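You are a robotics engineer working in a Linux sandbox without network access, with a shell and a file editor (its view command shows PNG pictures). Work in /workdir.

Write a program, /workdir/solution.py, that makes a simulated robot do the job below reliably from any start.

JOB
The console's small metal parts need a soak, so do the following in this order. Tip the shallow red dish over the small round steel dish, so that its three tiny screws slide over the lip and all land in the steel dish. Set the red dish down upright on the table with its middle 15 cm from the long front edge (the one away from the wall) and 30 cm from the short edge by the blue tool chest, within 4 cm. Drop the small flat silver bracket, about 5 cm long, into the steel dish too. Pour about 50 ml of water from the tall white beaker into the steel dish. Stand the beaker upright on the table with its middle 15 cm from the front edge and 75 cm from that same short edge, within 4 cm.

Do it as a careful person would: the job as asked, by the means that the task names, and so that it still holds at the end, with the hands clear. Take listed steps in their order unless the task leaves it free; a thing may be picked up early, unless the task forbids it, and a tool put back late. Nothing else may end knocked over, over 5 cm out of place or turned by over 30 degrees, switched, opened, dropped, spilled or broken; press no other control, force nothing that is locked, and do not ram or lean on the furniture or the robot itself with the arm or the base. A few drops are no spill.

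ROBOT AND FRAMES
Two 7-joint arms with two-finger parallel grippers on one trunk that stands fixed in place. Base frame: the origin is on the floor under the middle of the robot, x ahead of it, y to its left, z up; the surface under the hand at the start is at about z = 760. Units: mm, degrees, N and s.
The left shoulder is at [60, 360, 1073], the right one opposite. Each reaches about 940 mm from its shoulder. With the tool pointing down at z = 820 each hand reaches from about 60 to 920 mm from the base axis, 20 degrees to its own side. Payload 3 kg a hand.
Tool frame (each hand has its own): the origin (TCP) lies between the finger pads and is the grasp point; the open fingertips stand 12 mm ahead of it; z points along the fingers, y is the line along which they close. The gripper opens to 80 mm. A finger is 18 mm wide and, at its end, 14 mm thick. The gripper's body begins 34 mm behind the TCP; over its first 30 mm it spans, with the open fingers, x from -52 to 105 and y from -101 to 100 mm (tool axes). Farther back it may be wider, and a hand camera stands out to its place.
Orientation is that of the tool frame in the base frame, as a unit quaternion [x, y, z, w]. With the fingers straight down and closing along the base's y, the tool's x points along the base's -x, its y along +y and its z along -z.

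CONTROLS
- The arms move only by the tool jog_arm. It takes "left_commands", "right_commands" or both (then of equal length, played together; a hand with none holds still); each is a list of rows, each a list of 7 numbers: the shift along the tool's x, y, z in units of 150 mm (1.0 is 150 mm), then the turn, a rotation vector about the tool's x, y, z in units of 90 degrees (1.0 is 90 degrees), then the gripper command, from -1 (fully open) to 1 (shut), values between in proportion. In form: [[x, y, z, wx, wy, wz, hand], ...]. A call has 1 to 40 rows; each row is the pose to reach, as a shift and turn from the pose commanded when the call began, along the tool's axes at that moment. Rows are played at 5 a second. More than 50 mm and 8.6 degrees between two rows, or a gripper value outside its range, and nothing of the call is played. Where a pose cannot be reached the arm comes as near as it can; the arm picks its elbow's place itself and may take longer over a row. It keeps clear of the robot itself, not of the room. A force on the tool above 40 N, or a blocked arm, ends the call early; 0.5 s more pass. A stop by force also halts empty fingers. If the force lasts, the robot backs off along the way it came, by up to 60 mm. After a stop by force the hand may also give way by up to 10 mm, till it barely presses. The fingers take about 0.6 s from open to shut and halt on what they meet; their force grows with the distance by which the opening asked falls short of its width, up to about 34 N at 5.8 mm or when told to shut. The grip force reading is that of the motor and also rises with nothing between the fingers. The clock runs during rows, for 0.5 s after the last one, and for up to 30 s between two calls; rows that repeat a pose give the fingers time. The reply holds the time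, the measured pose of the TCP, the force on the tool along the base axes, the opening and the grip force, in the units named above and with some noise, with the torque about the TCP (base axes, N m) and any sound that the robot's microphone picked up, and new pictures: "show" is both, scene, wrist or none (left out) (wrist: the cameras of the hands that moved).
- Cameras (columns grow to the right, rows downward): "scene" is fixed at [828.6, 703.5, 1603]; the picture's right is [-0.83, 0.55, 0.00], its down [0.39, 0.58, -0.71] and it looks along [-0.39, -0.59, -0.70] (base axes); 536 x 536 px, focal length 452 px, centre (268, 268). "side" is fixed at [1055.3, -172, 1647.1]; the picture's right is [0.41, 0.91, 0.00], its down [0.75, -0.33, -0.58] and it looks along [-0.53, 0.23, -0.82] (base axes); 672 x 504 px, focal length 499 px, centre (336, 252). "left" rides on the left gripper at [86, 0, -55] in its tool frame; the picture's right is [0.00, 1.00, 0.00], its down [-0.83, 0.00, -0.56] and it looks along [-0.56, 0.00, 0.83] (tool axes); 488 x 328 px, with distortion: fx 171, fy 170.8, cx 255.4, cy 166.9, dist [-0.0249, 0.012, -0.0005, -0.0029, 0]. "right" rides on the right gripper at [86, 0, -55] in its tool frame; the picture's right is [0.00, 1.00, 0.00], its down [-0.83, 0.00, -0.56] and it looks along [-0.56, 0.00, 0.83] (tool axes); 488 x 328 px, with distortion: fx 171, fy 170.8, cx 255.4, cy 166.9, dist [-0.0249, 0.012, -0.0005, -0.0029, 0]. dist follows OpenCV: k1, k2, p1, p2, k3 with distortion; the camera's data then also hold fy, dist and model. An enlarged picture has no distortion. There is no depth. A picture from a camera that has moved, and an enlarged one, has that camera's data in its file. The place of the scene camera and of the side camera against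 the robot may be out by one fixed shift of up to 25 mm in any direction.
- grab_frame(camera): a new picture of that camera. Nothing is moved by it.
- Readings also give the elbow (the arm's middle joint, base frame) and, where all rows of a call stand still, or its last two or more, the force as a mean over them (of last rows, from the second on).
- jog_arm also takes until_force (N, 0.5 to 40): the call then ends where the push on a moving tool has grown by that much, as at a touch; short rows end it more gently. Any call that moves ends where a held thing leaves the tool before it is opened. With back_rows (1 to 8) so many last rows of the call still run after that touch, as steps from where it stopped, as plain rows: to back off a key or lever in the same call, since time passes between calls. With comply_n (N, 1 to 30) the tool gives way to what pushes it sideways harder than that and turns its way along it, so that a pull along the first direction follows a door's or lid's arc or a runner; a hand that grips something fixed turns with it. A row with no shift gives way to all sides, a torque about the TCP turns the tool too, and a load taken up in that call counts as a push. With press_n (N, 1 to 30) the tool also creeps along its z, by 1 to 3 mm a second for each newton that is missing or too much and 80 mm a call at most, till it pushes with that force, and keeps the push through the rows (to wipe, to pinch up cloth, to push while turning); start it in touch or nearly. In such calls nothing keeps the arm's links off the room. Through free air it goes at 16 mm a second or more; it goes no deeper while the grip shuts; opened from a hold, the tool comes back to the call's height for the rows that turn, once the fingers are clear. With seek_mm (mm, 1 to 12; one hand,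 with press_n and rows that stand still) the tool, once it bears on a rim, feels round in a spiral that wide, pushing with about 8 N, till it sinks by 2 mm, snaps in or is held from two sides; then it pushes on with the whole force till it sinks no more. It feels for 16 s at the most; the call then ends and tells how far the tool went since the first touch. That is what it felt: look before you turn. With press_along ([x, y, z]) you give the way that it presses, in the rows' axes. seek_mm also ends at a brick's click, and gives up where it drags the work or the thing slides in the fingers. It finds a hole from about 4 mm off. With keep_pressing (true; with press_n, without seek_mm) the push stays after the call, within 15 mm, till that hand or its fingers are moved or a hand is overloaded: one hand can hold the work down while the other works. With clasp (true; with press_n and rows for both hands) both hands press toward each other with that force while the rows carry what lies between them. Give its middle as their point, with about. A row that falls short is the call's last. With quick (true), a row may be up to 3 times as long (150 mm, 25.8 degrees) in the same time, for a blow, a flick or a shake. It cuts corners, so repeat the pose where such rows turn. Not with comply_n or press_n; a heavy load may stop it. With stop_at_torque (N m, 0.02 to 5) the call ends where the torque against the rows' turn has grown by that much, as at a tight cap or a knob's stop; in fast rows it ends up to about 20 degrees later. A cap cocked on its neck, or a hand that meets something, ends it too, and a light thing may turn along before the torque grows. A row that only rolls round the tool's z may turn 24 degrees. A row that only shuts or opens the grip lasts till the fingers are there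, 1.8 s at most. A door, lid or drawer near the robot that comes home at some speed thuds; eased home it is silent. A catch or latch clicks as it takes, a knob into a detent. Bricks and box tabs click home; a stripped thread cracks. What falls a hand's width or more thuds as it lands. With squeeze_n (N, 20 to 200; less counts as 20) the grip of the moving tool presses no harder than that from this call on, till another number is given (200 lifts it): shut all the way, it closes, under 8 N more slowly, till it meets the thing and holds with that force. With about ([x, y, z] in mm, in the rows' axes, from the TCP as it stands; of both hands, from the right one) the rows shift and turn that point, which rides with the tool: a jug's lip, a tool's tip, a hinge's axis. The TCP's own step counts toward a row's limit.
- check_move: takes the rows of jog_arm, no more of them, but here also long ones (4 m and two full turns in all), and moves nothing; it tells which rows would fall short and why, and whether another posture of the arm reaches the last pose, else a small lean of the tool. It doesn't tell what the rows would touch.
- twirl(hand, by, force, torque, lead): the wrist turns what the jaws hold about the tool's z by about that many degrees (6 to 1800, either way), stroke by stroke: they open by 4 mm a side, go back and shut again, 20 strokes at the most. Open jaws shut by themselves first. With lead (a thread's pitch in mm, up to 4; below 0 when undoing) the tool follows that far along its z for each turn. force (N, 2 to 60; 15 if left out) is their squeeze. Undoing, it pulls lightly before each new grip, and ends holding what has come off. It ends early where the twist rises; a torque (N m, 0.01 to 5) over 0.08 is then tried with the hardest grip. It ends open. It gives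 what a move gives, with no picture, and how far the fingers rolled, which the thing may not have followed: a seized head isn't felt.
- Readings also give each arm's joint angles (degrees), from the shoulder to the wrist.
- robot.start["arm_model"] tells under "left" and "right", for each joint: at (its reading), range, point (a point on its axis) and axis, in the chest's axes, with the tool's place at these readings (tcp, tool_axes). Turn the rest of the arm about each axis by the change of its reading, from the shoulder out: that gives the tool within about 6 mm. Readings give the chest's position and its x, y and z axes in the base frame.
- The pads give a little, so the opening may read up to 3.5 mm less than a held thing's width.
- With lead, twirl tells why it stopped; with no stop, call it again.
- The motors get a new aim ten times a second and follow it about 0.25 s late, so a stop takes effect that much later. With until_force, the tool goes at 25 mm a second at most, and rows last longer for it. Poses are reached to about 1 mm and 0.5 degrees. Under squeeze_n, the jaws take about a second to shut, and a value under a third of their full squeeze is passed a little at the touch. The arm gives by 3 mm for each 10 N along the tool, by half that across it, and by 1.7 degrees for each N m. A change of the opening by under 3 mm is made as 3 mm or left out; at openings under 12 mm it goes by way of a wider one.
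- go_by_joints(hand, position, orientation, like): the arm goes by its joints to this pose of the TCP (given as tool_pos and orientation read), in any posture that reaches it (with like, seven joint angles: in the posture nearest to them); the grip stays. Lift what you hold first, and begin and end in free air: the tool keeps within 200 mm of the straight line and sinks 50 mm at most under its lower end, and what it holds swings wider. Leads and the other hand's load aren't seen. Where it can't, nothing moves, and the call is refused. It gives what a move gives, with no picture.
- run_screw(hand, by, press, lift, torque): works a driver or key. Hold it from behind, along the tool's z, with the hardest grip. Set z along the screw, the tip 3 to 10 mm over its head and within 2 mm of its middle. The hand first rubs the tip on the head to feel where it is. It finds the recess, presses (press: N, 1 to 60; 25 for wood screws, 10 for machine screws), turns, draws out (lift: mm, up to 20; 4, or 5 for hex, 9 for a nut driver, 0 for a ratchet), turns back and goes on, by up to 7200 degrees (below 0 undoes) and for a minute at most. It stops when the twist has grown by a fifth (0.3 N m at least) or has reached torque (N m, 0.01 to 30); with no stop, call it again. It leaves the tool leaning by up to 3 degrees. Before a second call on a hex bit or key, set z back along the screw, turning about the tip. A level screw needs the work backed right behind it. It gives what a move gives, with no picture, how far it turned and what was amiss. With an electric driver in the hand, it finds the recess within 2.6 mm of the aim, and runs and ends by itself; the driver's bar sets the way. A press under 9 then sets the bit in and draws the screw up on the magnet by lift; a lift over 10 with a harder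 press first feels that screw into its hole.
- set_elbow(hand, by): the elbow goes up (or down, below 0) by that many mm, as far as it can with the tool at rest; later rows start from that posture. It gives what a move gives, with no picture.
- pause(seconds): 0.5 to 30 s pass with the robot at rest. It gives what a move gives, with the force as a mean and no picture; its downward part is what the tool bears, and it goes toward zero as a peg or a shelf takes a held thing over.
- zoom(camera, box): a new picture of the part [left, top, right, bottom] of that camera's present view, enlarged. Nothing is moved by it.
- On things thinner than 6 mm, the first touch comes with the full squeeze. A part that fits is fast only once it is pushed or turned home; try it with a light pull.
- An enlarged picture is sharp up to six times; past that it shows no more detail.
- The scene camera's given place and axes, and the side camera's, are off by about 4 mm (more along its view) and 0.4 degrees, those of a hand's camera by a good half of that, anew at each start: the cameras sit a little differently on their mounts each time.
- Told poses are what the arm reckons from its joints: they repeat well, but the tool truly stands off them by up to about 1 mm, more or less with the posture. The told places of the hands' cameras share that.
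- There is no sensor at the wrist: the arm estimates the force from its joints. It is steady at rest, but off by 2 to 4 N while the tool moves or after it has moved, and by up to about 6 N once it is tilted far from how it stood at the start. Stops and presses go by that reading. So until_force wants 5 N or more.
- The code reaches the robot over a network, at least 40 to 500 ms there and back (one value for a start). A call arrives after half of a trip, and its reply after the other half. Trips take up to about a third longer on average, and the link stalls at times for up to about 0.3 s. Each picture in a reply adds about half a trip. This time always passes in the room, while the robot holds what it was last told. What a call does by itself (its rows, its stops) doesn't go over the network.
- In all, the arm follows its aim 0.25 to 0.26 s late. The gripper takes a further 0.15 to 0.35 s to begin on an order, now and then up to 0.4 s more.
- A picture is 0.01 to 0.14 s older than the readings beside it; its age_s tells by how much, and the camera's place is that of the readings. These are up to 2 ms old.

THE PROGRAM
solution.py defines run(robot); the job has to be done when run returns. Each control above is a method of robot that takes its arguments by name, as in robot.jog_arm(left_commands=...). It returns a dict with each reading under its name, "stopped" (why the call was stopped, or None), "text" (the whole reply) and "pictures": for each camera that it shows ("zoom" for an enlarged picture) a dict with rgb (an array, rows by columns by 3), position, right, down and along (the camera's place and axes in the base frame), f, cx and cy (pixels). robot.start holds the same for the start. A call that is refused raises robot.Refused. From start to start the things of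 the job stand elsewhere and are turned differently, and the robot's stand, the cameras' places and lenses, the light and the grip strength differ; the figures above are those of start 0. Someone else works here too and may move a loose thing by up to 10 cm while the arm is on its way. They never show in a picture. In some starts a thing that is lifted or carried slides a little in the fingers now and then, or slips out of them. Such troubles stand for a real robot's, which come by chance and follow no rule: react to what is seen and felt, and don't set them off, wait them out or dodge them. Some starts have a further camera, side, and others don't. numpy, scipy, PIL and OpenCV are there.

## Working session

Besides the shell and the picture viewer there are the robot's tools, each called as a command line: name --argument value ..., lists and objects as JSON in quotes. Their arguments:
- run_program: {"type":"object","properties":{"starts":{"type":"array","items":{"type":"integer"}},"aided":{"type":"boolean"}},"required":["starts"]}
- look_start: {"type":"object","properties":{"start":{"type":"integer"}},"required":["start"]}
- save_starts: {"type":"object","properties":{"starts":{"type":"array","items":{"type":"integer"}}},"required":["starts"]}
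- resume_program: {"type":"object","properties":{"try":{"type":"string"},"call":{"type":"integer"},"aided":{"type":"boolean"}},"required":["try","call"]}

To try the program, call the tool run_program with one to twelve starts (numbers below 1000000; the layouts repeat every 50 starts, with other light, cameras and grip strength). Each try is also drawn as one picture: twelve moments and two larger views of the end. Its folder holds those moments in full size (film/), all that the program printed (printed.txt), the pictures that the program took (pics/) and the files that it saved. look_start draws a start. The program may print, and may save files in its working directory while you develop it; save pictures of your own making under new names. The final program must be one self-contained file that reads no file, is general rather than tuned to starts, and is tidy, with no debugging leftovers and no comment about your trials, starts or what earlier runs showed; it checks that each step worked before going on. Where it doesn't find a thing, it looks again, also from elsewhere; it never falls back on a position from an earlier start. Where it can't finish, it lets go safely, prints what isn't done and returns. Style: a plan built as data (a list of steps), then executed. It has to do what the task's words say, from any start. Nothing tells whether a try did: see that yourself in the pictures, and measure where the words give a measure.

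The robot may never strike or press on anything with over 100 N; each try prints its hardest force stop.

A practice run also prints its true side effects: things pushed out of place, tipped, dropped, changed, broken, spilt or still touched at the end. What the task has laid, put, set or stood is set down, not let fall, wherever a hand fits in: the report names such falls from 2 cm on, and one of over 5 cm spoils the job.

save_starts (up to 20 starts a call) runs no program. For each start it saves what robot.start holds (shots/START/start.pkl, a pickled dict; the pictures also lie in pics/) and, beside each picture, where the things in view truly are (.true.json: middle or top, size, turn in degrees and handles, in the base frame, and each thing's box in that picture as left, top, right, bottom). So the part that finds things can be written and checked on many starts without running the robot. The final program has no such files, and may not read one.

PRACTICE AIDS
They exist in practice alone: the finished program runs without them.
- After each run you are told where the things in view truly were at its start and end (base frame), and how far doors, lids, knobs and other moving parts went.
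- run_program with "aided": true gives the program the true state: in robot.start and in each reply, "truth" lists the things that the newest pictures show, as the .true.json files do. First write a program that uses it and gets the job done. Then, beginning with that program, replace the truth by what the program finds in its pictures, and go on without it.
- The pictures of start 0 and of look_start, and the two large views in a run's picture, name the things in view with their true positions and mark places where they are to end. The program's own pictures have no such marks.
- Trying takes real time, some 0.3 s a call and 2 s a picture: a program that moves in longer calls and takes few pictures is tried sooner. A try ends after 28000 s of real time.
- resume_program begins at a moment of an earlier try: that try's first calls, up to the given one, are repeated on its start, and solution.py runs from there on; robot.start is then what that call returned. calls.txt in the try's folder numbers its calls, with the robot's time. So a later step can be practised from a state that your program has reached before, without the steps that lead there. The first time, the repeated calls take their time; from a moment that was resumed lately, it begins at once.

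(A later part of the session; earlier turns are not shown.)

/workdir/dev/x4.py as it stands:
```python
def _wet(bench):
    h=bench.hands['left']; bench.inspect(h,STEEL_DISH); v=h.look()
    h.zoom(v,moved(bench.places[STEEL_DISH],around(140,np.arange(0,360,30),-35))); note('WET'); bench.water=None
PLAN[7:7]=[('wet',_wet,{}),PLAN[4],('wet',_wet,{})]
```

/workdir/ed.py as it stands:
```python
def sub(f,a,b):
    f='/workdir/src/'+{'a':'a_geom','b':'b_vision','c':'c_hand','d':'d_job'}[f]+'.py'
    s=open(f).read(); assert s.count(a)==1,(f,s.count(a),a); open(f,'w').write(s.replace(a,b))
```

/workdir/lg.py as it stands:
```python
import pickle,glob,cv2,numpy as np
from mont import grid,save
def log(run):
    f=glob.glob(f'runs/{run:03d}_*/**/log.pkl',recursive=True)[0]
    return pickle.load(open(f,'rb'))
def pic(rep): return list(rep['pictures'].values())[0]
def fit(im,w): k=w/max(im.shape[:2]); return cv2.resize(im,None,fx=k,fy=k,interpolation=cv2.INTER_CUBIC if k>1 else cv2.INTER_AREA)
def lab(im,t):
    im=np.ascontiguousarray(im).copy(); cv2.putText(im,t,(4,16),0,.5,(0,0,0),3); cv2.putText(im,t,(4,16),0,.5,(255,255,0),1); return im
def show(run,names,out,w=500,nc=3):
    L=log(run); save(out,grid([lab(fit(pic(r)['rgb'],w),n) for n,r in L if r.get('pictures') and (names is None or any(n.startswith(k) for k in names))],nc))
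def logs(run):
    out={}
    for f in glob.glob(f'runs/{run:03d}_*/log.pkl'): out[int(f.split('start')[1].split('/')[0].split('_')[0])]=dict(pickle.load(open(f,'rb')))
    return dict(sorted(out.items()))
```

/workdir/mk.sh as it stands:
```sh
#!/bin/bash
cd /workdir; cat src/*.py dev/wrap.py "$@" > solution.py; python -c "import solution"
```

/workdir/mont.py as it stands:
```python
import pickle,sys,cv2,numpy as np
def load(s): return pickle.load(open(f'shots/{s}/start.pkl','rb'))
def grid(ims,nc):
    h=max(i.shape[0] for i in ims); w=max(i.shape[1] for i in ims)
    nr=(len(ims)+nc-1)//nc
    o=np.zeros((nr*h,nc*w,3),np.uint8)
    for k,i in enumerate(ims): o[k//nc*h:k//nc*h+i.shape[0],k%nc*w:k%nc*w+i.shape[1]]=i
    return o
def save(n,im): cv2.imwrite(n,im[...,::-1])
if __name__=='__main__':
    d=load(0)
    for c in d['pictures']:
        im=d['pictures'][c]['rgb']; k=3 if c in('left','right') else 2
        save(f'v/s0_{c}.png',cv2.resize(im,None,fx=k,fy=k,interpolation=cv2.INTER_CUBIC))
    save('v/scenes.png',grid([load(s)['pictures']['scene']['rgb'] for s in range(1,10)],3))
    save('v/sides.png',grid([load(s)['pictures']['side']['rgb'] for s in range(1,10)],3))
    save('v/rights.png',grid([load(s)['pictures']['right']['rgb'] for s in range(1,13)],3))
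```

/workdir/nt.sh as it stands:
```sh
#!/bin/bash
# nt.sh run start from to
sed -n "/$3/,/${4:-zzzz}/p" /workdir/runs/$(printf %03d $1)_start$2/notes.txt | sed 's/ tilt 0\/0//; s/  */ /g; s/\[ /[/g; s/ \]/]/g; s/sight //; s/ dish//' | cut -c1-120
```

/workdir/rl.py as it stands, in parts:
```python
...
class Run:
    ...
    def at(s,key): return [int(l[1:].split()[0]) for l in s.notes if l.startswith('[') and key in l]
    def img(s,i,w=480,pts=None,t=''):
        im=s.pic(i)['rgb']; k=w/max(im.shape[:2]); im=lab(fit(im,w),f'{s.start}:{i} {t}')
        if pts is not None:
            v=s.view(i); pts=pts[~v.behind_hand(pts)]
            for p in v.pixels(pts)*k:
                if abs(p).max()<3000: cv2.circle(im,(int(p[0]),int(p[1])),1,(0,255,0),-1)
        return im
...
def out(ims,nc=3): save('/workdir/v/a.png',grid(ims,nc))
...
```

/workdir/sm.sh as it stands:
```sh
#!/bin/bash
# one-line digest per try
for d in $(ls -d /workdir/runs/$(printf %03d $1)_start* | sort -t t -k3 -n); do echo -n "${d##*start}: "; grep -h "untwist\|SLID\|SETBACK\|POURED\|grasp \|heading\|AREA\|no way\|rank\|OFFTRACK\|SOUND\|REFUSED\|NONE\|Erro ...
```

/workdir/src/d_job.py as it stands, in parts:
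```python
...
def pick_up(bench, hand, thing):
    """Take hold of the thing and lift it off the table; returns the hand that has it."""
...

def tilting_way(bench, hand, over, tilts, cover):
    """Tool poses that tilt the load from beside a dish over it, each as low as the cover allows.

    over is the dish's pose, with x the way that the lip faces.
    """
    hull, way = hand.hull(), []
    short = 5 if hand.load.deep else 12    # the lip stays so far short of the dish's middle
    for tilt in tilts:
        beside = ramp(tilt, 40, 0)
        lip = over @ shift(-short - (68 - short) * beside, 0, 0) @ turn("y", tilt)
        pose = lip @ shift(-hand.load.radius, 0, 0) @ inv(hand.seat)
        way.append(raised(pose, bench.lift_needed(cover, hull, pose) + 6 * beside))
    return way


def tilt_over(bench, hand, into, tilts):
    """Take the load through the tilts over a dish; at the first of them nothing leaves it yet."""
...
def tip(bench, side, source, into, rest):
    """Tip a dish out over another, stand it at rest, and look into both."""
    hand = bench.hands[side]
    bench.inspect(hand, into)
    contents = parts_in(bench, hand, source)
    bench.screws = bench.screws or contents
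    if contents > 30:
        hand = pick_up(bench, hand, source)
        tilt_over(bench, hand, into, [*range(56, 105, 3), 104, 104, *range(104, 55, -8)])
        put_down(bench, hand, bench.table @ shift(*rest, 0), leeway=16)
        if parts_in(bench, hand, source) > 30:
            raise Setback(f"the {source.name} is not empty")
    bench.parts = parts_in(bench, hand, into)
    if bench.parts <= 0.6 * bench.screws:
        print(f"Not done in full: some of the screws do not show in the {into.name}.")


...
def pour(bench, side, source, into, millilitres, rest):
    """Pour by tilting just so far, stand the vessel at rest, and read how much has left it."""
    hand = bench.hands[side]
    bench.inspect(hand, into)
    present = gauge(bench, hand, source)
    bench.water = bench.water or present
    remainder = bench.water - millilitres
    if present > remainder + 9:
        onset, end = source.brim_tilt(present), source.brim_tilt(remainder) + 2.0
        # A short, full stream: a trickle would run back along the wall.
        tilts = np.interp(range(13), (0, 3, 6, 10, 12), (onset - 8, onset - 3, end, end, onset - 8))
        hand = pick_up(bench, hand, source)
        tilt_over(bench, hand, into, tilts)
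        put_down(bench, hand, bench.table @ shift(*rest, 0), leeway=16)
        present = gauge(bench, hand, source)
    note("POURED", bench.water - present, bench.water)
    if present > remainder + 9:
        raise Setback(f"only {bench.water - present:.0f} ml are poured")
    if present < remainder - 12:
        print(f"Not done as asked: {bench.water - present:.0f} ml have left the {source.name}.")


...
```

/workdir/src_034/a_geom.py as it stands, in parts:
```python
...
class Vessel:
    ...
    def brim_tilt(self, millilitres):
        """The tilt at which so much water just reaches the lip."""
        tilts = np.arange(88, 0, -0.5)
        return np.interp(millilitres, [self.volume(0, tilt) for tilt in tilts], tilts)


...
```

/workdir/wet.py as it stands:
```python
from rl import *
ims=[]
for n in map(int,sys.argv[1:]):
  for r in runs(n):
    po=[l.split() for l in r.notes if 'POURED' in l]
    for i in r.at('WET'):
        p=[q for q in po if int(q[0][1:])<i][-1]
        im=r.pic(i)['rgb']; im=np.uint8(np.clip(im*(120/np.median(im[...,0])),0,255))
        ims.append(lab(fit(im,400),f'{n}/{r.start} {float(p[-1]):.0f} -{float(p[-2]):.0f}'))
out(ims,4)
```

View /workdir/v/a.png

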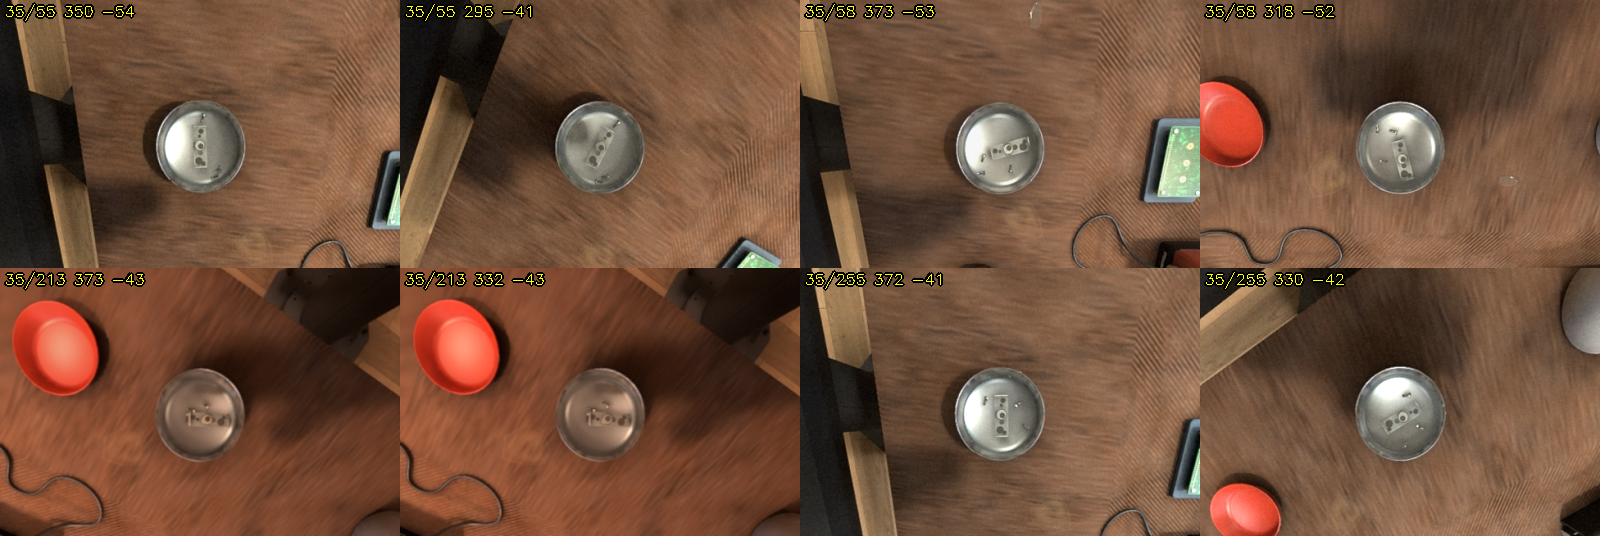

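```bash
cd /workdir && python - <<'E'
from ed import *
sub('d','''    """Pour by tilting just so far, stand the vessel at rest, and read how much has left it."""
''','''    """Pour over the lip, stand the vessel at rest, and read how much has left it."""
''')
sub('d','''        onset, end = source.brim_tilt(present), source.brim_tilt(remainder) + 2.0
        # A short, full stream: a trickle would run back along the wall.
        tilts = np.interp(range(13), (0, 3, 6, 10, 12), (onset - 8, onset - 3, end, end, onset - 8))
        hand = pick_up(bench, hand, source)
        tilt_over(bench, hand, into, tilts)
''','''        hand = pick_up(bench, hand, source)
        tilt_over(bench, hand, into, pouring_tilts(source, present, present - remainder))
''')
sub('d','''def tilting_way(''','''def pouring_tilts(vessel, present, due):
    """The tilts, five a second, that pour the millilitres due out of those present.

    A trickle would run back along the wall. So the vessel is tilted as if for more,
    and righted while the stream is still full.
    """
    onset, peak = vessel.brim_tilt(present), vessel.brim_tilt(present - 1.45 * due - 20)
    return np.interp(range(13), (0, 3, 6, 10, 12), (onset - 8, onset - 3, peak, peak, onset - 8))


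def tilting_way(''')
E
./mk.sh dev/x4.py
```

```text
(no output)
```

run_program --starts '[278,280,218,223,61,62,64,65]' --aided true

```text
start 278: the program ran to its end; ended at 363 s after 300 calls; force stops 0; side effects: none; picture: runs/036_start278/film.png
truly, at the start (base frame, mm): screw dish middle [740.0, -190.0, 770.0], turned -90.0 degrees; steel rinse dish middle [413.0, -127.0, 778.0], turned 12.0 degrees; work table middle [780.0, 250.0, 383.0], turned -90.0 degrees; drive bracket middle [548.0, 50.0, 765.0], turned 15.0 degrees; water beaker middle [381.0, 137.0, 825.0], turned -144.0 degrees; alcohol bottle cap middle [574.0, 172.0, 924.0], turned -88.0 degrees; isopropyl alcohol bottle middle [574.0, 172.0, 844.0], turned -88.0 degrees; flux bottle nozzle cap middle [580.0, 234.0, 857.0], turned -90.0 degrees; soldering station power key middle [690.0, -272.0, 846.0], slid to -0.0 (shut 0.0, open 2.0); temperature dial middle [732.0, -324.0, 853.0], turned to -120.0 degrees (shut -120.0, open 120.0); console front cover middle [630.0, 151.0, 785.0], turned -90.0 degrees; flux bottle middle [580.0, 234.0, 803.0], turned -90.0 degrees; cooling fan rotor middle [725.0, 113.0, 813.0], turned to -0.0 degrees (shut 0.0, open 360.0); soldering iron middle [707.0, -415.0, 800.0], turned 0.0 degrees; soldering iron lead middle [580.0, -306.0, 769.0]; soldering station middle [720.0, -300.0, 802.0], turned -90.0 degrees
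truly, at the end (base frame, mm): screw dish middle [416.0, -322.0, 770.0], turned -64.0 degrees; steel rinse dish middle [413.0, -127.0, 778.0], turned 12.0 degrees; work table middle [780.0, 250.0, 383.0], turned -90.0 degrees; drive bracket middle [422.0, -121.0, 769.0], turned 14.0 degrees; water beaker middle [418.0, 133.0, 825.0], turned -160.0 degrees; alcohol bottle cap middle [574.0, 172.0, 924.0], turned -88.0 degrees; flux bottle nozzle cap middle [580.0, 234.0, 857.0], turned -90.0 degrees; brass wool middle [670.0, -510.0, 782.0], slid to -0.0 (shut 0.0, open 12.0); soldering iron middle [707.0, -415.0, 800.0], turned 0.0 degrees; soldering iron lead middle [580.0, -306.0, 769.0]; brass wool tip cleaner middle [670.0, -510.0, 774.0], turned -90.0 degrees; temperature dial middle [732.0, -324.0, 853.0], turned to -120.0 degrees (shut -120.0, open 120.0); soldering station power key middle [690.0, -272.0, 846.0], slid to -0.0 (shut 0.0, open 2.0); flux bottle middle [580.0, 234.0, 803.0], turned -90.0 degrees
truly, parts that move: soldering station power key slides from 0 (shut) to 2 (open) mm: -0 at the start, -0 to -0 on the way, -0 at the end; temperature dial turns from -120 (shut) to 120 (open) degrees: -120 at the start, -120 to -120 on the way, -120 at the end; cooling fan rotor turns from 0 (shut) to 360 (open) degrees: -0 at the start, -0 to -0 on the way, -0 at the end; brass wool slides from 0 (shut) to 12 (open) mm: -0 at the start, -0 to -0 on the way, -0 at the end; resistor box lid turns from 0 (shut) to 105 (open) degrees: -0 at the start, -0 to -0 on the way, -0 at the end; fume extractor key slides from 0 (shut) to 2 (open) mm: -0 at the start, -0 to -0 on the way, -0 at the end

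start 280: the program ran to its end; ended at 396 s after 299 calls; force stops 0; side effects: none; picture: runs/036_start280/film.png
truly, at the start (base frame, mm): screw dish middle [790.0, -190.0, 770.0], turned -90.0 degrees; steel rinse dish middle [436.0, -154.0, 778.0], turned -142.0 degrees; work table middle [830.0, 250.0, 383.0], turned -90.0 degrees; drive bracket middle [673.0, -58.0, 765.0], turned 118.0 degrees; water beaker middle [478.0, 469.0, 825.0], turned -133.0 degrees; alcohol bottle cap middle [624.0, 172.0, 924.0], turned -88.0 degrees; soldering station power key middle [740.0, -272.0, 846.0], slid to -0.0 (shut 0.0, open 2.0); flux bottle nozzle cap middle [630.0, 234.0, 857.0], turned -90.0 degrees; isopropyl alcohol bottle middle [624.0, 172.0, 844.0], turned -88.0 degrees; temperature dial middle [782.0, -324.0, 853.0], turned to -120.0 degrees (shut -120.0, open 120.0); cooling fan rotor middle [775.0, 113.0, 813.0], turned to -0.0 degrees (shut 0.0, open 360.0); soldering iron lead middle [630.0, -306.0, 769.0]; console front cover middle [680.0, 151.0, 785.0], turned -90.0 degrees; soldering station middle [770.0, -300.0, 802.0], turned -90.0 degrees; flux bottle middle [630.0, 234.0, 803.0], turned -90.0 degrees; yellow jumper wire middle [818.0, 277.0, 835.0]
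truly, at the end (base frame, mm): screw dish middle [470.0, -322.0, 770.0], turned -135.0 degrees; steel rinse dish middle [436.0, -154.0, 778.0], turned -142.0 degrees; work table middle [830.0, 250.0, 383.0], turned -90.0 degrees; drive bracket middle [441.0, -163.0, 769.0], turned 121.0 degrees; water beaker middle [470.0, 131.0, 825.0], turned -129.0 degrees; alcohol bottle cap middle [624.0, 172.0, 924.0], turned -88.0 degrees; flux bottle nozzle cap middle [630.0, 234.0, 857.0], turned -90.0 degrees; soldering iron lead middle [630.0, -306.0, 769.0]; brass wool middle [720.0, -510.0, 782.0], slid to -0.0 (shut 0.0, open 12.0)
truly, parts that move: soldering station power key slides from 0 (shut) to 2 (open) mm: -0 at the start, -0 to -0 on the way, -0 at the end; temperature dial turns from -120 (shut) to 120 (open) degrees: -120 at the start, -120 to -120 on the way, -120 at the end; cooling fan rotor turns from 0 (shut) to 360 (open) degrees: -0 at the start, -0 to -0 on the way, -0 at the end; resistor box lid turns from 0 (shut) to 105 (open) degrees: -0 at the start, -0 to -0 on the way, -0 at the end; near box latch turns from 0 (shut) to 90 (open) degrees: -0 at the start, -0 to -0 on the way, -0 at the end; far box latch turns from 0 (shut) to 90 (open) degrees: -0 at the start, -0 to -0 on the way, -0 at the end; brass wool slides from 0 (shut) to 12 (open) mm: -0 at the start, -0 to -0 on the way, -0 at the end; fume extractor key slides from 0 (shut) to 2 (open) mm: -0 at the start, -0 to -0 on the way, -0 at the end

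start 218: the program ran to its end; ended at 375 s after 299 calls; force stops 0; side effects: none; picture: runs/036_start218/film.png
truly, at the start (base frame, mm): screw dish middle [740.0, -140.0, 770.0], turned -90.0 degrees; steel rinse dish middle [451.0, -37.0, 778.0], turned -74.0 degrees; work table middle [780.0, 300.0, 383.0], turned -90.0 degrees; drive bracket middle [566.0, -25.0, 765.0], turned 67.0 degrees; water beaker middle [381.0, 196.0, 825.0], turned 45.0 degrees; alcohol bottle cap middle [574.0, 222.0, 924.0], turned -89.0 degrees; flux bottle nozzle cap middle [580.0, 284.0, 857.0], turned -90.0 degrees; isopropyl alcohol bottle middle [574.0, 222.0, 844.0], turned -89.0 degrees; flux bottle middle [580.0, 284.0, 803.0], turned -90.0 degrees; console front cover middle [630.0, 201.0, 785.0], turned -90.0 degrees; cooling fan rotor middle [725.0, 163.0, 813.0], turned to -0.0 degrees (shut 0.0, open 360.0); yellow jumper wire middle [768.0, 327.0, 835.0]; red jumper wire middle [772.0, 316.0, 829.0]; green jumper wire middle [766.0, 313.0, 822.0]; soldering station power key middle [690.0, -222.0, 846.0], slid to -0.0 (shut 0.0, open 2.0); black jumper wire middle [774.0, 323.0, 830.0]
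truly, at the end (base frame, mm): screw dish middle [416.0, -265.0, 770.0], turned -84.0 degrees; steel rinse dish middle [451.0, -37.0, 778.0], turned -74.0 degrees; work table middle [780.0, 300.0, 383.0], turned -90.0 degrees; drive bracket middle [470.0, -37.0, 768.0], turned 64.0 degrees; water beaker middle [413.0, 186.0, 825.0], turned 51.0 degrees; alcohol bottle cap middle [574.0, 222.0, 924.0], turned -89.0 degrees; flux bottle nozzle cap middle [580.0, 284.0, 857.0], turned -90.0 degrees; flux bottle middle [580.0, 284.0, 803.0], turned -90.0 degrees; brass wool middle [670.0, -460.0, 782.0], slid to -0.0 (shut 0.0, open 12.0); isopropyl alcohol bottle middle [574.0, 222.0, 844.0], turned -89.0 degrees; brass wool tip cleaner middle [670.0, -460.0, 774.0], turned -90.0 degrees; soldering iron middle [707.0, -365.0, 800.0], turned 0.0 degrees
truly, parts that move: cooling fan rotor turns from 0 (shut) to 360 (open) degrees: -0 at the start, -0 to -0 on the way, -0 at the end; soldering station power key slides from 0 (shut) to 2 (open) mm: -0 at the start, -0 to -0 on the way, -0 at the end; brass wool slides from 0 (shut) to 12 (open) mm: -0 at the start, -0 to -0 on the way, -0 at the end; resistor box lid turns from 0 (shut) to 105 (open) degrees: -0 at the start, -0 to -0 on the way, -0 at the end; temperature dial turns from -120 (shut) to 120 (open) degrees: -120 at the start, -120 to -120 on the way, -120 at the end; fume extractor key slides from 0 (shut) to 2 (open) mm: -0 at the start, -0 to -0 on the way, -0 at the end

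start 223: the program ran to its end; ended at 436 s after 301 calls; force stops 0; side effects: none; picture: runs/036_start223/film.png
truly, at the start (base frame, mm): screw dish middle [690.0, -140.0, 770.0], turned -90.0 degrees; steel rinse dish middle [395.0, -53.0, 778.0], turned 55.0 degrees; work table middle [730.0, 300.0, 383.0], turned -90.0 degrees; drive bracket middle [496.0, 26.0, 765.0], turned -39.0 degrees; water beaker middle [412.0, 197.0, 825.0], turned 82.0 degrees; alcohol bottle cap middle [524.0, 222.0, 924.0], turned -89.0 degrees; temperature dial middle [682.0, -274.0, 853.0], turned to -120.0 degrees (shut -120.0, open 120.0); soldering station power key middle [640.0, -222.0, 846.0], slid to -0.0 (shut 0.0, open 2.0); soldering iron middle [657.0, -365.0, 800.0], turned 0.0 degrees; soldering station middle [670.0, -250.0, 802.0], turned -90.0 degrees; flux bottle nozzle cap middle [530.0, 284.0, 857.0], turned -90.0 degrees; brass wool middle [620.0, -460.0, 782.0], slid to -0.0 (shut 0.0, open 12.0); soldering iron stand middle [650.0, -365.0, 783.0], turned -90.0 degrees; brass wool tip cleaner middle [620.0, -460.0, 774.0], turned -90.0 degrees; isopropyl alcohol bottle middle [524.0, 222.0, 844.0], turned -89.0 degrees; soldering iron lead middle [530.0, -256.0, 769.0]
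truly, at the end (base frame, mm): screw dish middle [365.0, -276.0, 770.0], turned -94.0 degrees; steel rinse dish middle [395.0, -53.0, 778.0], turned 55.0 degrees; work table middle [730.0, 300.0, 383.0], turned -90.0 degrees; drive bracket middle [397.0, -51.0, 769.0], turned -22.0 degrees; water beaker middle [363.0, 182.0, 825.0], turned 50.0 degrees; alcohol bottle cap middle [524.0, 222.0, 924.0], turned -89.0 degrees; flux bottle nozzle cap middle [530.0, 284.0, 857.0], turned -90.0 degrees; brass wool middle [620.0, -460.0, 782.0], slid to -0.0 (shut 0.0, open 12.0); flux bottle middle [530.0, 284.0, 803.0], turned -90.0 degrees; brass wool tip cleaner middle [620.0, -460.0, 774.0], turned -90.0 degrees; soldering iron middle [657.0, -365.0, 800.0], turned 0.0 degrees; isopropyl alcohol bottle middle [524.0, 222.0, 844.0], turned -89.0 degrees; programmer board middle [711.0, 405.0, 814.0], turned 82.0 degrees; temperature dial middle [682.0, -274.0, 853.0], turned to -120.0 degrees (shut -120.0, open 120.0); resistor box lid middle [669.0, 385.0, 791.0], turned to -0.0 degrees (shut 0.0, open 105.0); antistatic foam block middle [696.0, 398.0, 799.0], turned -19.0 degrees
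truly, parts that move: temperature dial turns from -120 (shut) to 120 (open) degrees: -120 at the start, -120 to -120 on the way, -120 at the end; soldering station power key slides from 0 (shut) to 2 (open) mm: -0 at the start, -0 to -0 on the way, -0 at the end; brass wool slides from 0 (shut) to 12 (open) mm: -0 at the start, -0 to -0 on the way, -0 at the end; cooling fan rotor turns from 0 (shut) to 360 (open) degrees: -0 at the start, -0 to -0 on the way, -0 at the end; resistor box lid turns from 0 (shut) to 105 (open) degrees: -0 at the start, -0 to -0 on the way, -0 at the end; fume extractor key slides from 0 (shut) to 2 (open) mm: -0 at the start, -0 to -0 on the way, -0 at the end

start 61: the program ran to its end; ended at 417 s after 323 calls; force stops 0; side effects: none; picture: runs/036_start61/film.png
truly, at the start (base frame, mm): screw dish middle [740.0, -90.0, 770.0], turned -90.0 degrees; steel rinse dish middle [386.0, -33.0, 778.0], turned 169.0 degrees; work table middle [780.0, 350.0, 383.0], turned -90.0 degrees; drive bracket middle [619.0, 50.0, 765.0], turned 59.0 degrees; water beaker middle [453.0, 351.0, 825.0], turned -109.0 degrees; alcohol bottle cap middle [574.0, 272.0, 924.0], turned -89.0 degrees; flux bottle nozzle cap middle [580.0, 334.0, 857.0], turned -90.0 degrees; isopropyl alcohol bottle middle [574.0, 272.0, 844.0], turned -89.0 degrees; flux bottle middle [580.0, 334.0, 803.0], turned -90.0 degrees; soldering station power key middle [690.0, -172.0, 846.0], slid to -0.0 (shut 0.0, open 2.0); console front cover middle [630.0, 251.0, 785.0], turned -90.0 degrees; temperature dial middle [732.0, -224.0, 853.0], turned to -120.0 degrees (shut -120.0, open 120.0); yellow jumper wire middle [768.0, 377.0,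 835.0]; red jumper wire middle [772.0, 366.0, 829.0]; cooling fan rotor middle [725.0, 213.0, 813.0], turned to -0.0 degrees (shut 0.0, open 360.0); black jumper wire middle [774.0, 373.0, 830.0]
truly, at the end (base frame, mm): screw dish middle [414.0, -221.0, 770.0], turned -59.0 degrees; steel rinse dish middle [386.0, -33.0, 778.0], turned 169.0 degrees; work table middle [780.0, 350.0, 383.0], turned -90.0 degrees; drive bracket middle [382.0, -40.0, 769.0], turned 60.0 degrees; water beaker middle [415.0, 231.0, 825.0], turned -169.0 degrees; alcohol bottle cap middle [574.0, 272.0, 924.0], turned -89.0 degrees; flux bottle nozzle cap middle [580.0, 334.0, 857.0], turned -90.0 degrees; flux bottle middle [580.0, 334.0, 803.0], turned -90.0 degrees; isopropyl alcohol bottle middle [574.0, 272.0, 844.0], turned -89.0 degrees; brass wool middle [670.0, -410.0, 782.0], slid to -0.0 (shut 0.0, open 12.0); brass wool tip cleaner middle [670.0, -410.0, 774.0], turned -90.0 degrees; resistor box lid middle [719.0, 435.0, 791.0], turned to -0.0 degrees (shut 0.0, open 105.0); resistor bundle middle [688.0, 426.0, 765.0], turned -92.0 degrees; programmer board middle [761.0, 455.0, 814.0], turned 82.0 degrees; soldering iron middle [707.0, -315.0, 800.0], turned 0.0 degrees
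truly, parts that move: soldering station power key slides from 0 (shut) to 2 (open) mm: -0 at the start, -0 to -0 on the way, -0 at the end; temperature dial turns from -120 (shut) to 120 (open) degrees: -120 at the start, -120 to -120 on the way, -120 at the end; cooling fan rotor turns from 0 (shut) to 360 (open) degrees: -0 at the start, -0 to -0 on the way, -0 at the end; brass wool slides from 0 (shut) to 12 (open) mm: -0 at the start, -0 to -0 on the way, -0 at the end; resistor box lid turns from 0 (shut) to 105 (open) degrees: -0 at the start, -0 to -0 on the way, -0 at the end
Not done in full: some of the screws do not show in the steel dish.
Could not drop the bracket into the steel dish yet: the bracket left the fingers

start 62: the program ran to its end; ended at 371 s after 300 calls; force stops 0; side effects: none; picture: runs/036_start62/film.png
truly, at the start (base frame, mm): screw dish middle [740.0, -140.0, 770.0], turned -90.0 degrees; steel rinse dish middle [418.0, 26.0, 778.0], turned -146.0 degrees; work table middle [780.0, 300.0, 383.0], turned -90.0 degrees; drive bracket middle [588.0, -18.0, 765.0], turned -53.0 degrees; water beaker middle [324.0, 399.0, 825.0], turned 174.0 degrees; alcohol bottle cap middle [574.0, 222.0, 924.0], turned -89.0 degrees; flux bottle nozzle cap middle [580.0, 284.0, 857.0], turned -90.0 degrees; isopropyl alcohol bottle middle [574.0, 222.0, 844.0], turned -89.0 degrees; flux bottle middle [580.0, 284.0, 803.0], turned -90.0 degrees; soldering station power key middle [690.0, -222.0, 846.0], slid to -0.0 (shut 0.0, open 2.0); console front cover middle [630.0, 201.0, 785.0], turned -90.0 degrees; temperature dial middle [732.0, -274.0, 853.0], turned to -120.0 degrees (shut -120.0, open 120.0);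 soldering iron lead middle [580.0, -256.0, 769.0]; practice board middle [655.0, -95.0, 770.0], turned -90.0 degrees; cooling fan rotor middle [725.0, 163.0, 813.0], turned to -0.0 degrees (shut 0.0, open 360.0); yellow jumper wire middle [768.0, 327.0, 835.0]
truly, at the end (base frame, mm): screw dish middle [420.0, -270.0, 770.0], turned -65.0 degrees; steel rinse dish middle [418.0, 26.0, 778.0], turned -146.0 degrees; work table middle [780.0, 300.0, 383.0], turned -90.0 degrees; drive bracket middle [415.0, 29.0, 769.0], turned -54.0 degrees; water beaker middle [413.0, 182.0, 825.0], turned 164.0 degrees; alcohol bottle cap middle [574.0, 222.0, 924.0], turned -89.0 degrees; flux bottle nozzle cap middle [580.0, 284.0, 857.0], turned -90.0 degrees; flux bottle middle [580.0, 284.0, 803.0], turned -90.0 degrees; brass wool middle [670.0, -460.0, 782.0], slid to -0.0 (shut 0.0, open 12.0); isopropyl alcohol bottle middle [574.0, 222.0, 844.0], turned -89.0 degrees; brass wool tip cleaner middle [670.0, -460.0, 774.0], turned -90.0 degrees; soldering iron middle [707.0, -365.0, 800.0], turned 0.0 degrees
truly, parts that move: soldering station power key slides from 0 (shut) to 2 (open) mm: -0 at the start, -0 to -0 on the way, -0 at the end; temperature dial turns from -120 (shut) to 120 (open) degrees: -120 at the start, -120 to -120 on the way, -120 at the end; cooling fan rotor turns from 0 (shut) to 360 (open) degrees: -0 at the start, -0 to -0 on the way, -0 at the end; brass wool slides from 0 (shut) to 12 (open) mm: -0 at the start, -0 to -0 on the way, -0 at the end; resistor box lid turns from 0 (shut) to 105 (open) degrees: -0 at the start, -0 to -0 on the way, -0 at the end; fume extractor key slides from 0 (shut) to 2 (open) mm: -0 at the start, -0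 to -0 on the way, -0 at the end

start 64: the program ran to its end; ended at 449 s after 321 calls; force stops 0; side effects: none; picture: runs/036_start64/film.png
truly, at the start (base frame, mm): screw dish middle [740.0, -140.0, 770.0], turned -90.0 degrees; steel rinse dish middle [523.0, -26.0, 778.0], turned -121.0 degrees; work table middle [780.0, 300.0, 383.0], turned -90.0 degrees; drive bracket middle [531.0, 80.0, 765.0], turned 139.0 degrees; water beaker middle [391.0, 465.0, 825.0], turned -119.0 degrees; alcohol bottle cap middle [574.0, 222.0, 924.0], turned -89.0 degrees; flux bottle nozzle cap middle [580.0, 284.0, 857.0], turned -90.0 degrees; isopropyl alcohol bottle middle [574.0, 222.0, 844.0], turned -89.0 degrees; flux bottle middle [580.0, 284.0, 803.0], turned -90.0 degrees; yellow jumper wire middle [768.0, 327.0, 835.0]; soldering station power key middle [690.0, -222.0, 846.0], slid to -0.0 (shut 0.0, open 2.0); red jumper wire middle [772.0, 316.0, 829.0]; black jumper wire middle [774.0, 323.0, 830.0]; green jumper wire middle [766.0, 313.0, 822.0]; brown jumper wire middle [778.0, 327.0, 828.0]; blue jumper wire middle [779.0, 320.0, 825.0]
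truly, at the end (base frame, mm): screw dish middle [416.0, -268.0, 770.0], turned -82.0 degrees; steel rinse dish middle [523.0, -26.0, 778.0], turned -121.0 degrees; work table middle [780.0, 300.0, 383.0], turned -90.0 degrees; drive bracket middle [523.0, -26.0, 769.0], turned 139.0 degrees; water beaker middle [411.0, 184.0, 825.0], turned -128.0 degrees; alcohol bottle cap middle [574.0, 222.0, 924.0], turned -89.0 degrees; flux bottle nozzle cap middle [580.0, 284.0, 857.0], turned -90.0 degrees; flux bottle middle [580.0, 284.0, 803.0], turned -90.0 degrees; brass wool middle [670.0, -460.0, 782.0], slid to -0.0 (shut 0.0, open 12.0); isopropyl alcohol bottle middle [574.0, 222.0, 844.0], turned -89.0 degrees; brass wool tip cleaner middle [670.0, -460.0, 774.0], turned -90.0 degrees; soldering iron middle [707.0, -365.0, 800.0], turned 0.0 degrees; resistor box lid middle [719.0, 385.0, 791.0], turned to -0.0 degrees (shut 0.0, open 105.0)
truly, parts that move: soldering station power key slides from 0 (shut) to 2 (open) mm: -0 at the start, -0 to -0 on the way, -0 at the end; brass wool slides from 0 (shut) to 12 (open) mm: -0 at the start, -0 to -0 on the way, -0 at the end; cooling fan rotor turns from 0 (shut) to 360 (open) degrees: -0 at the start, -0 to -0 on the way, -0 at the end; resistor box lid turns from 0 (shut) to 105 (open) degrees: -0 at the start, -0 to -0 on the way, -0 at the end; temperature dial turns from -120 (shut) to 120 (open) degrees: -120 at the start, -120 to -120 on the way, -120 at the end; fume extractor key slides from 0 (shut) to 2 (open) mm: -0 at the start, -0 to -0 on the way, -0 at the end; near box latch turns from 0 (shut) to 90 (open) degrees: -0 at the start, -0 to -0 on the way, -0 at the end; far box latch turns from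 0 (shut) to 90 (open) degrees: -0 at the start, -0 to -0 on the way, -0 at the end
Could not drop the bracket into the steel dish yet: stopped in row 3 (right hand): the held thing left the tool; the commanded pose is now the measure

start 65: the program ran to its end; ended at 381 s after 327 calls; force stops 0; side effects: none; picture: runs/036_start65/film.png
truly, at the start (base frame, mm): screw dish middle [740.0, -190.0, 770.0], turned -90.0 degrees; steel rinse dish middle [389.0, -155.0, 778.0], turned -24.0 degrees; work table middle [780.0, 250.0, 383.0], turned -90.0 degrees; drive bracket middle [531.0, -27.0, 765.0], turned 64.0 degrees; water beaker middle [425.0, 194.0, 825.0], turned -163.0 degrees; soldering station power key middle [690.0, -272.0, 846.0], slid to -0.0 (shut 0.0, open 2.0); temperature dial middle [732.0, -324.0, 853.0], turned to -120.0 degrees (shut -120.0, open 120.0); soldering iron lead middle [580.0, -306.0, 769.0]; alcohol bottle cap middle [574.0, 172.0, 924.0], turned -88.0 degrees; soldering iron middle [707.0, -415.0, 800.0], turned 0.0 degrees; soldering station middle [720.0, -300.0, 802.0], turned -90.0 degrees; soldering iron stand middle [700.0, -415.0, 783.0], turned -90.0 degrees; brass wool middle [670.0, -510.0, 782.0], slid to -0.0 (shut 0.0, open 12.0); brass wool tip cleaner middle [670.0, -510.0, 774.0], turned -90.0 degrees; practice board middle [655.0, -145.0, 770.0], turned -90.0 degrees; isopropyl alcohol bottle middle [574.0, 172.0, 844.0], turned -88.0 degrees
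truly, at the end (base frame, mm): screw dish middle [417.0, -329.0, 770.0], turned -64.0 degrees; steel rinse dish middle [389.0, -155.0, 778.0], turned -24.0 degrees; work table middle [780.0, 250.0, 383.0], turned -90.0 degrees; drive bracket middle [389.0, -155.0, 769.0], turned 75.0 degrees; water beaker middle [420.0, 125.0, 825.0], turned -158.0 degrees; alcohol bottle cap middle [574.0, 172.0, 924.0], turned -88.0 degrees; flux bottle nozzle cap middle [580.0, 234.0, 857.0], turned -90.0 degrees; brass wool middle [670.0, -510.0, 782.0], slid to -0.0 (shut 0.0, open 12.0); soldering iron middle [707.0, -415.0, 800.0], turned 0.0 degrees; soldering iron lead middle [580.0, -306.0, 769.0]; brass wool tip cleaner middle [670.0, -510.0, 774.0], turned -90.0 degrees; temperature dial middle [732.0, -324.0, 853.0], turned to -120.0 degrees (shut -120.0, open 120.0); soldering station power key middle [690.0, -272.0, 846.0], slid to -0.0 (shut 0.0, open 2.0); flux bottle middle [580.0, 234.0, 803.0], turned -90.0 degrees
truly, parts that move: soldering station power key slides from 0 (shut) to 2 (open) mm: -0 at the start, -0 to -0 on the way, -0 at the end; temperature dial turns from -120 (shut) to 120 (open) degrees: -120 at the start, -120 to -120 on the way, -120 at the end; brass wool slides from 0 (shut) to 12 (open) mm: -0 at the start, -0 to -0 on the way, -0 at the end; cooling fan rotor turns from 0 (shut) to 360 (open) degrees: -0 at the start, -0 to -0 on the way, -0 at the end; resistor box lid turns from 0 (shut) to 105 (open) degrees: -0 at the start, -0 to -0 on the way, -0 at the end; fume extractor key slides from 0 (shut) to 2 (open) mm: -0 at the start, -0 to -0 on the way, -0 at the end
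Could not drop the bracket into the steel dish yet: the bracket is no longer at its place
```

```bash
cd /workdir && ./sm.sh 36; python wet.py 36
```

```text
61: R290;gR 6 18 [15 -18 -0];SOUND heard: thud;h-60;seat 5 SLID err [-0 0 -2] tilt 56/56 2;R0;A85;A82;gR 19 32 [60 -0 -20];SB@154 bracket left fingers;A80;sight right bracket 0 NONE;gR 19 32 [58 0 -20];A972;gL 72 30 [0 -1 0];h-120;.;POURED 52 360;gL 74 30 [0 -1 0];h-120;.;POURED 57 307;
62: R298;gR 4 18 [-0 -18 -0];h-60;R0;A280;A289;gR 12 32 [-52 0 -0];A1133;Ur;gL 155 30 [-15 -1 12];h-105;.;POURED 52 327;gL 74 30 [0 -1 0];h-105;.;POURED 55 275;
64: R288;gR 5 18 [0 -18 0];h-75;R0;A257;A256;gR 0 62 [50 0 -0];SB@152 stopped in row 3 (right hand): held thing left tool; ;A239;gR 0 62 [50 0 -0];A1116;Ur;gL 201 30 [-0 -1 -0];h-90;.;POURED 48 388;gL 73 30 [0 -1 -0];h-90;seat 11 SLID err [4 -1 0] tilt 0/4 3;.;POURED 51 340;
65: R268;gR 5 18 [15 -18 12];h-60;seat 4 SLID err [2 -0 -3] tilt 0/1 3;R0;A253;A253;gR 36 32 [64 0 0];sight right bracket 0 NONE;SB@150 bracket is no longer at its place;A252;sight right bracket 0 NONE;gR 13 62 [-26 0 -0];A1152;Ur; rank 1 6 3;gL 70 30 [-0 -1 -0];h-90;.;POURED 50 378; rank 1 6 3;gL 71 30 [0 -1 0];h-90;.;POURED 48 328;
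218: R316;gR 6 18 [-0 -18 -0];seat 5 SLID err [-0 -1 -0] tilt 4/4 4;h-75;R0;A299;A309;gR 17 62 [-24 0 0];A1304;Ur;gL 86 30 [-0 -1 -0];h-90;.;POURED 53 329;gL 73 30 [-0 -1 -0];h-90;seat 6 SLID err [1 -1 -1] tilt 0/2 2;.;POURED 55 275;
223: R306;gR 7 18 [29 -18 12];h-60;R0;A268;A257;gR 24 62 [52 -0 -0];A1168;Ur;gL 30 30 [0 -1 0];sight left beaker 0 3 [414 200] err [2 3 0] tilt 0/0 NONE;h-105;.;POURED 52 297;gL 62 30 [-15 -1 0];h-120;.;POURED 56 245;
278: R311;gR 5 18 [15 -18 12];h-60;R0;A286;A296;gR 9 32 [13 5 -0];A1311;Ur;gL 87 30 [-0 -1 -0];h-90;.;POURED 52 293;gL 73 30 [0 -1 0];h-105;.;POURED 55 242;Ul;
280: R289;gR 3 18 [15 -18 0];h-75;R0;A268;A270;gR 17 32 [-62 5 0];A1206;Ur;gL 75 30 [-0 -1 -0];h-90;.;POURED 48 290;gL 73 30 [0 -1 -0];h-90;.;POURED 49 241;
```

View /workdir/v/a.png

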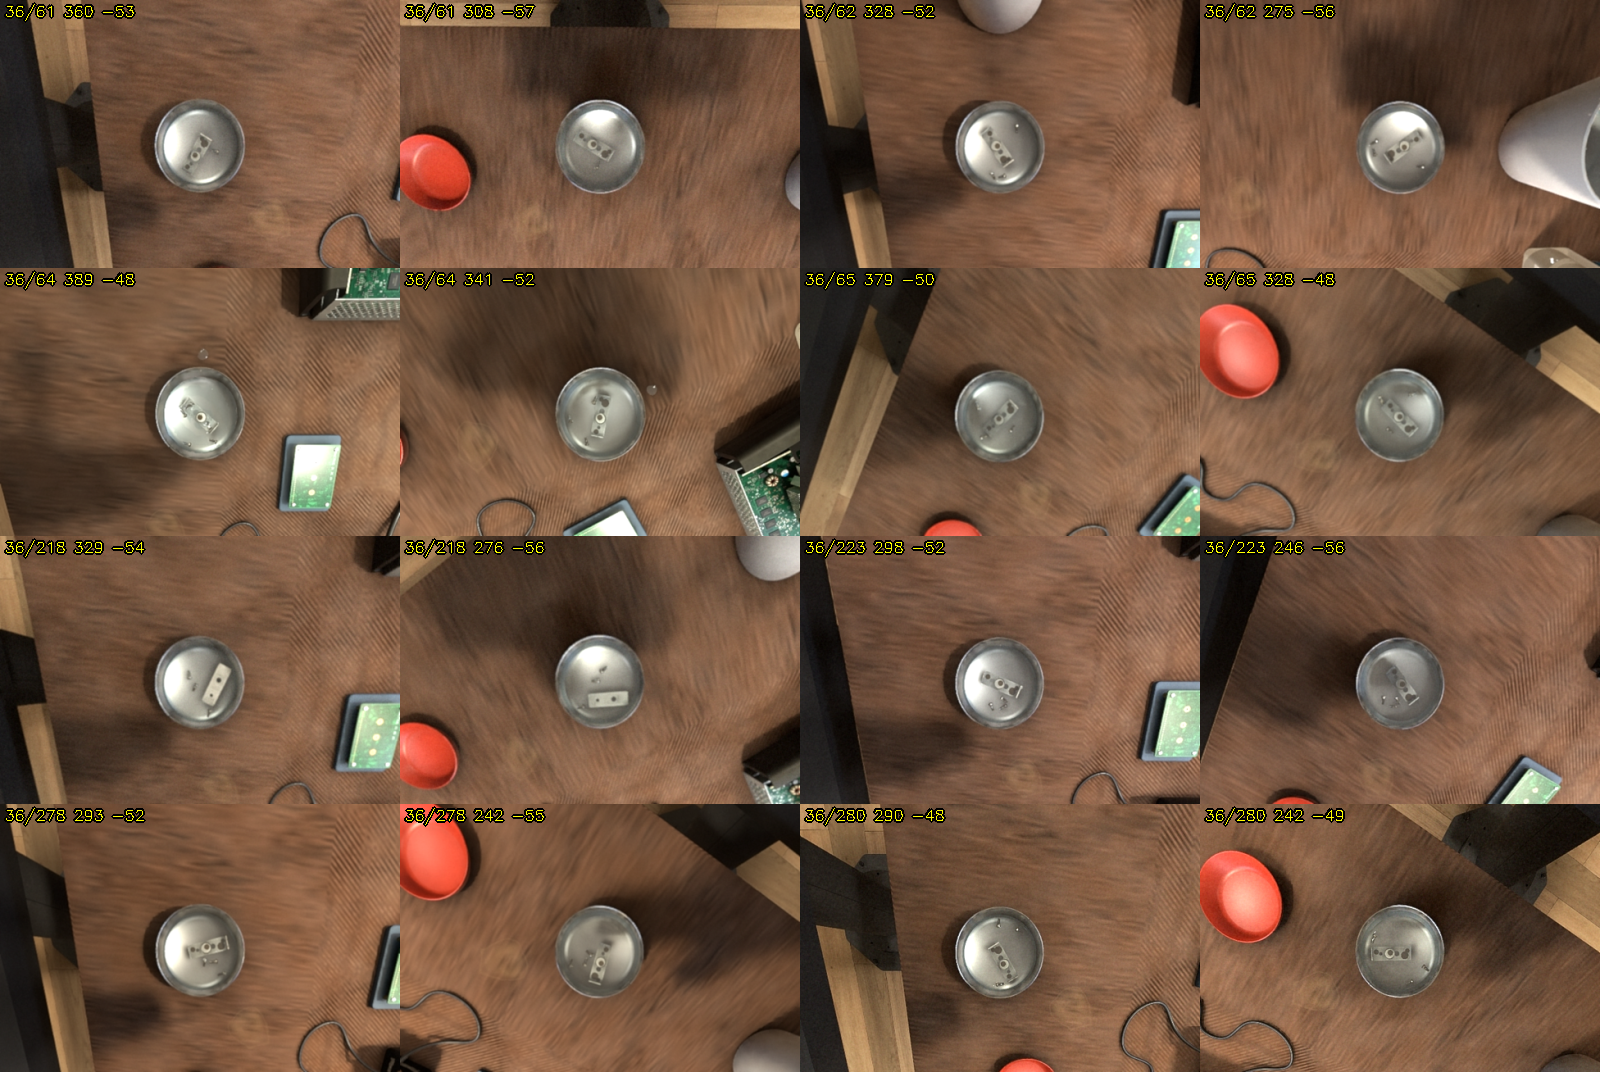

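```bash
cd /workdir && ./nt.sh 36 61 "== tip" "== set the" | cut -c1-170; cat jq.py; python - <<'E'
from rl import *
r=Run(36,61); a=r.at('grasp')[0]; b=r.at('== set the')[0]
ims=[r.img(i,400) for i in range(a-3,b+1) if r.log[i][0] in ('grab_frame','zoom')]
print(len(ims)); out(ims,4)
E
```

```text
[78 101s] == tip the screws into the steel
[84 118s] right steel 1.00 0.02 [386.3 -32.7] err [0.3 0.3 -0.5] 
[88 121s] right red 0.95 -0.05 [739.6 -89.7] err [-0.4 0.3 -0.5] 
[88 121s] AREA red 290.56
[90 127s] grasp right 6.48 18 [15. -18. -0.1]
[93 129s] right red 0.87 -1.33 [738.7 -90.] err [-1.3 0. -0.5] 
[96 133s] right red 0.72 -1.86 [737.6 -89.4] err [-2.4 0.6 -0.5] 
[99 139s] STOP stopped in row 1 (right hand): the force on the tool changed by as much as was asked; the commanded pose 
[99 139s] bite 6.80 [727.4 -51.4 777.3] [-1.9, 0.2, 1.3]
[100 140s] shut 3.60 [727.7 -51.3 777.9] [-1.7, 0.2, 3.2] [32.3, 59.4, -5.6, 69.6, -15.7, 56.9, 23.4]
[102 142s] seat 0.50 err [0.5 -0.6 0.4] tilt 4/4 3.40
[103 142s] route [9, 20, 26, 28, 28, 28, 28, 21, 21, 15, 2, 1, 1, 1, 1, 1, 1, 1, 1, 0, 0, 0, 0]
[104 149s] SOUND heard: thud
[104 149s] heading -60
[105 149s] seat 4.00 err [-1.2 0.3 2.9] tilt 0/2 3.10
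[108 152s] seat 4.00 err [-0.4 -1.6 2.2] tilt 56/56 3.10
[110 152s] right steel 0.90 -1.63 [385.5 -32.4] err [-0.5 0.6 -0.5] 
[112 160s] tilted 56 104 [356.7 18.7 871.1] [12.4, 11.8, 33.9, 142.0, 57.5, 31.6, -35.6]
[113 160s] seat 5.50 SLID err [-0.6 0.7 -2.7] tilt 56/56 2.50
[116 164s] route [0, 22, 32, 32, 32, 32, 32, 32, 32, 32, 32, 7, 2, 0, 0, 0]
[118 170s] seat -1.00 err [0.4 -1. -2.4] tilt 0/1 2.50
[119 171s] down 0.12 [-0.9, -0.7, 0.2]
[125 177s] right red 0.97 -0.24 [414. -220.7] err [0. 0.3 -0.5] 
[125 177s] AREA red 0.00
[129 180s] right steel 0.99 -0.11 [386.4 -33.] err [0.4 -0. -0.5] 
[129 180s] AREA steel 85.44
[129 180s] == set the red down
from rl import *
r=Run(int(sys.argv[1]),int(sys.argv[2])); side=sys.argv[3]; last=None
for i,(n,k,rep) in enumerate(r.log):
    if i>=int(sys.argv[4]) and (side+'_commands' in k or k.get('hand')==side) and n!='check_move' and side+'_elbow' in rep:
        q=np.array(rep[side+'_joint angles'])
        if last is None or abs(q-last).max()>25 or n!='jog_arm': print(i,n[:3],rep['time_s'],np.int32(rep[side+'_tool_pos']),q.astype(int),np.int32(rep[side+'_elbow']),(rep['stopped'] or '')[:60]); last=q
17
```

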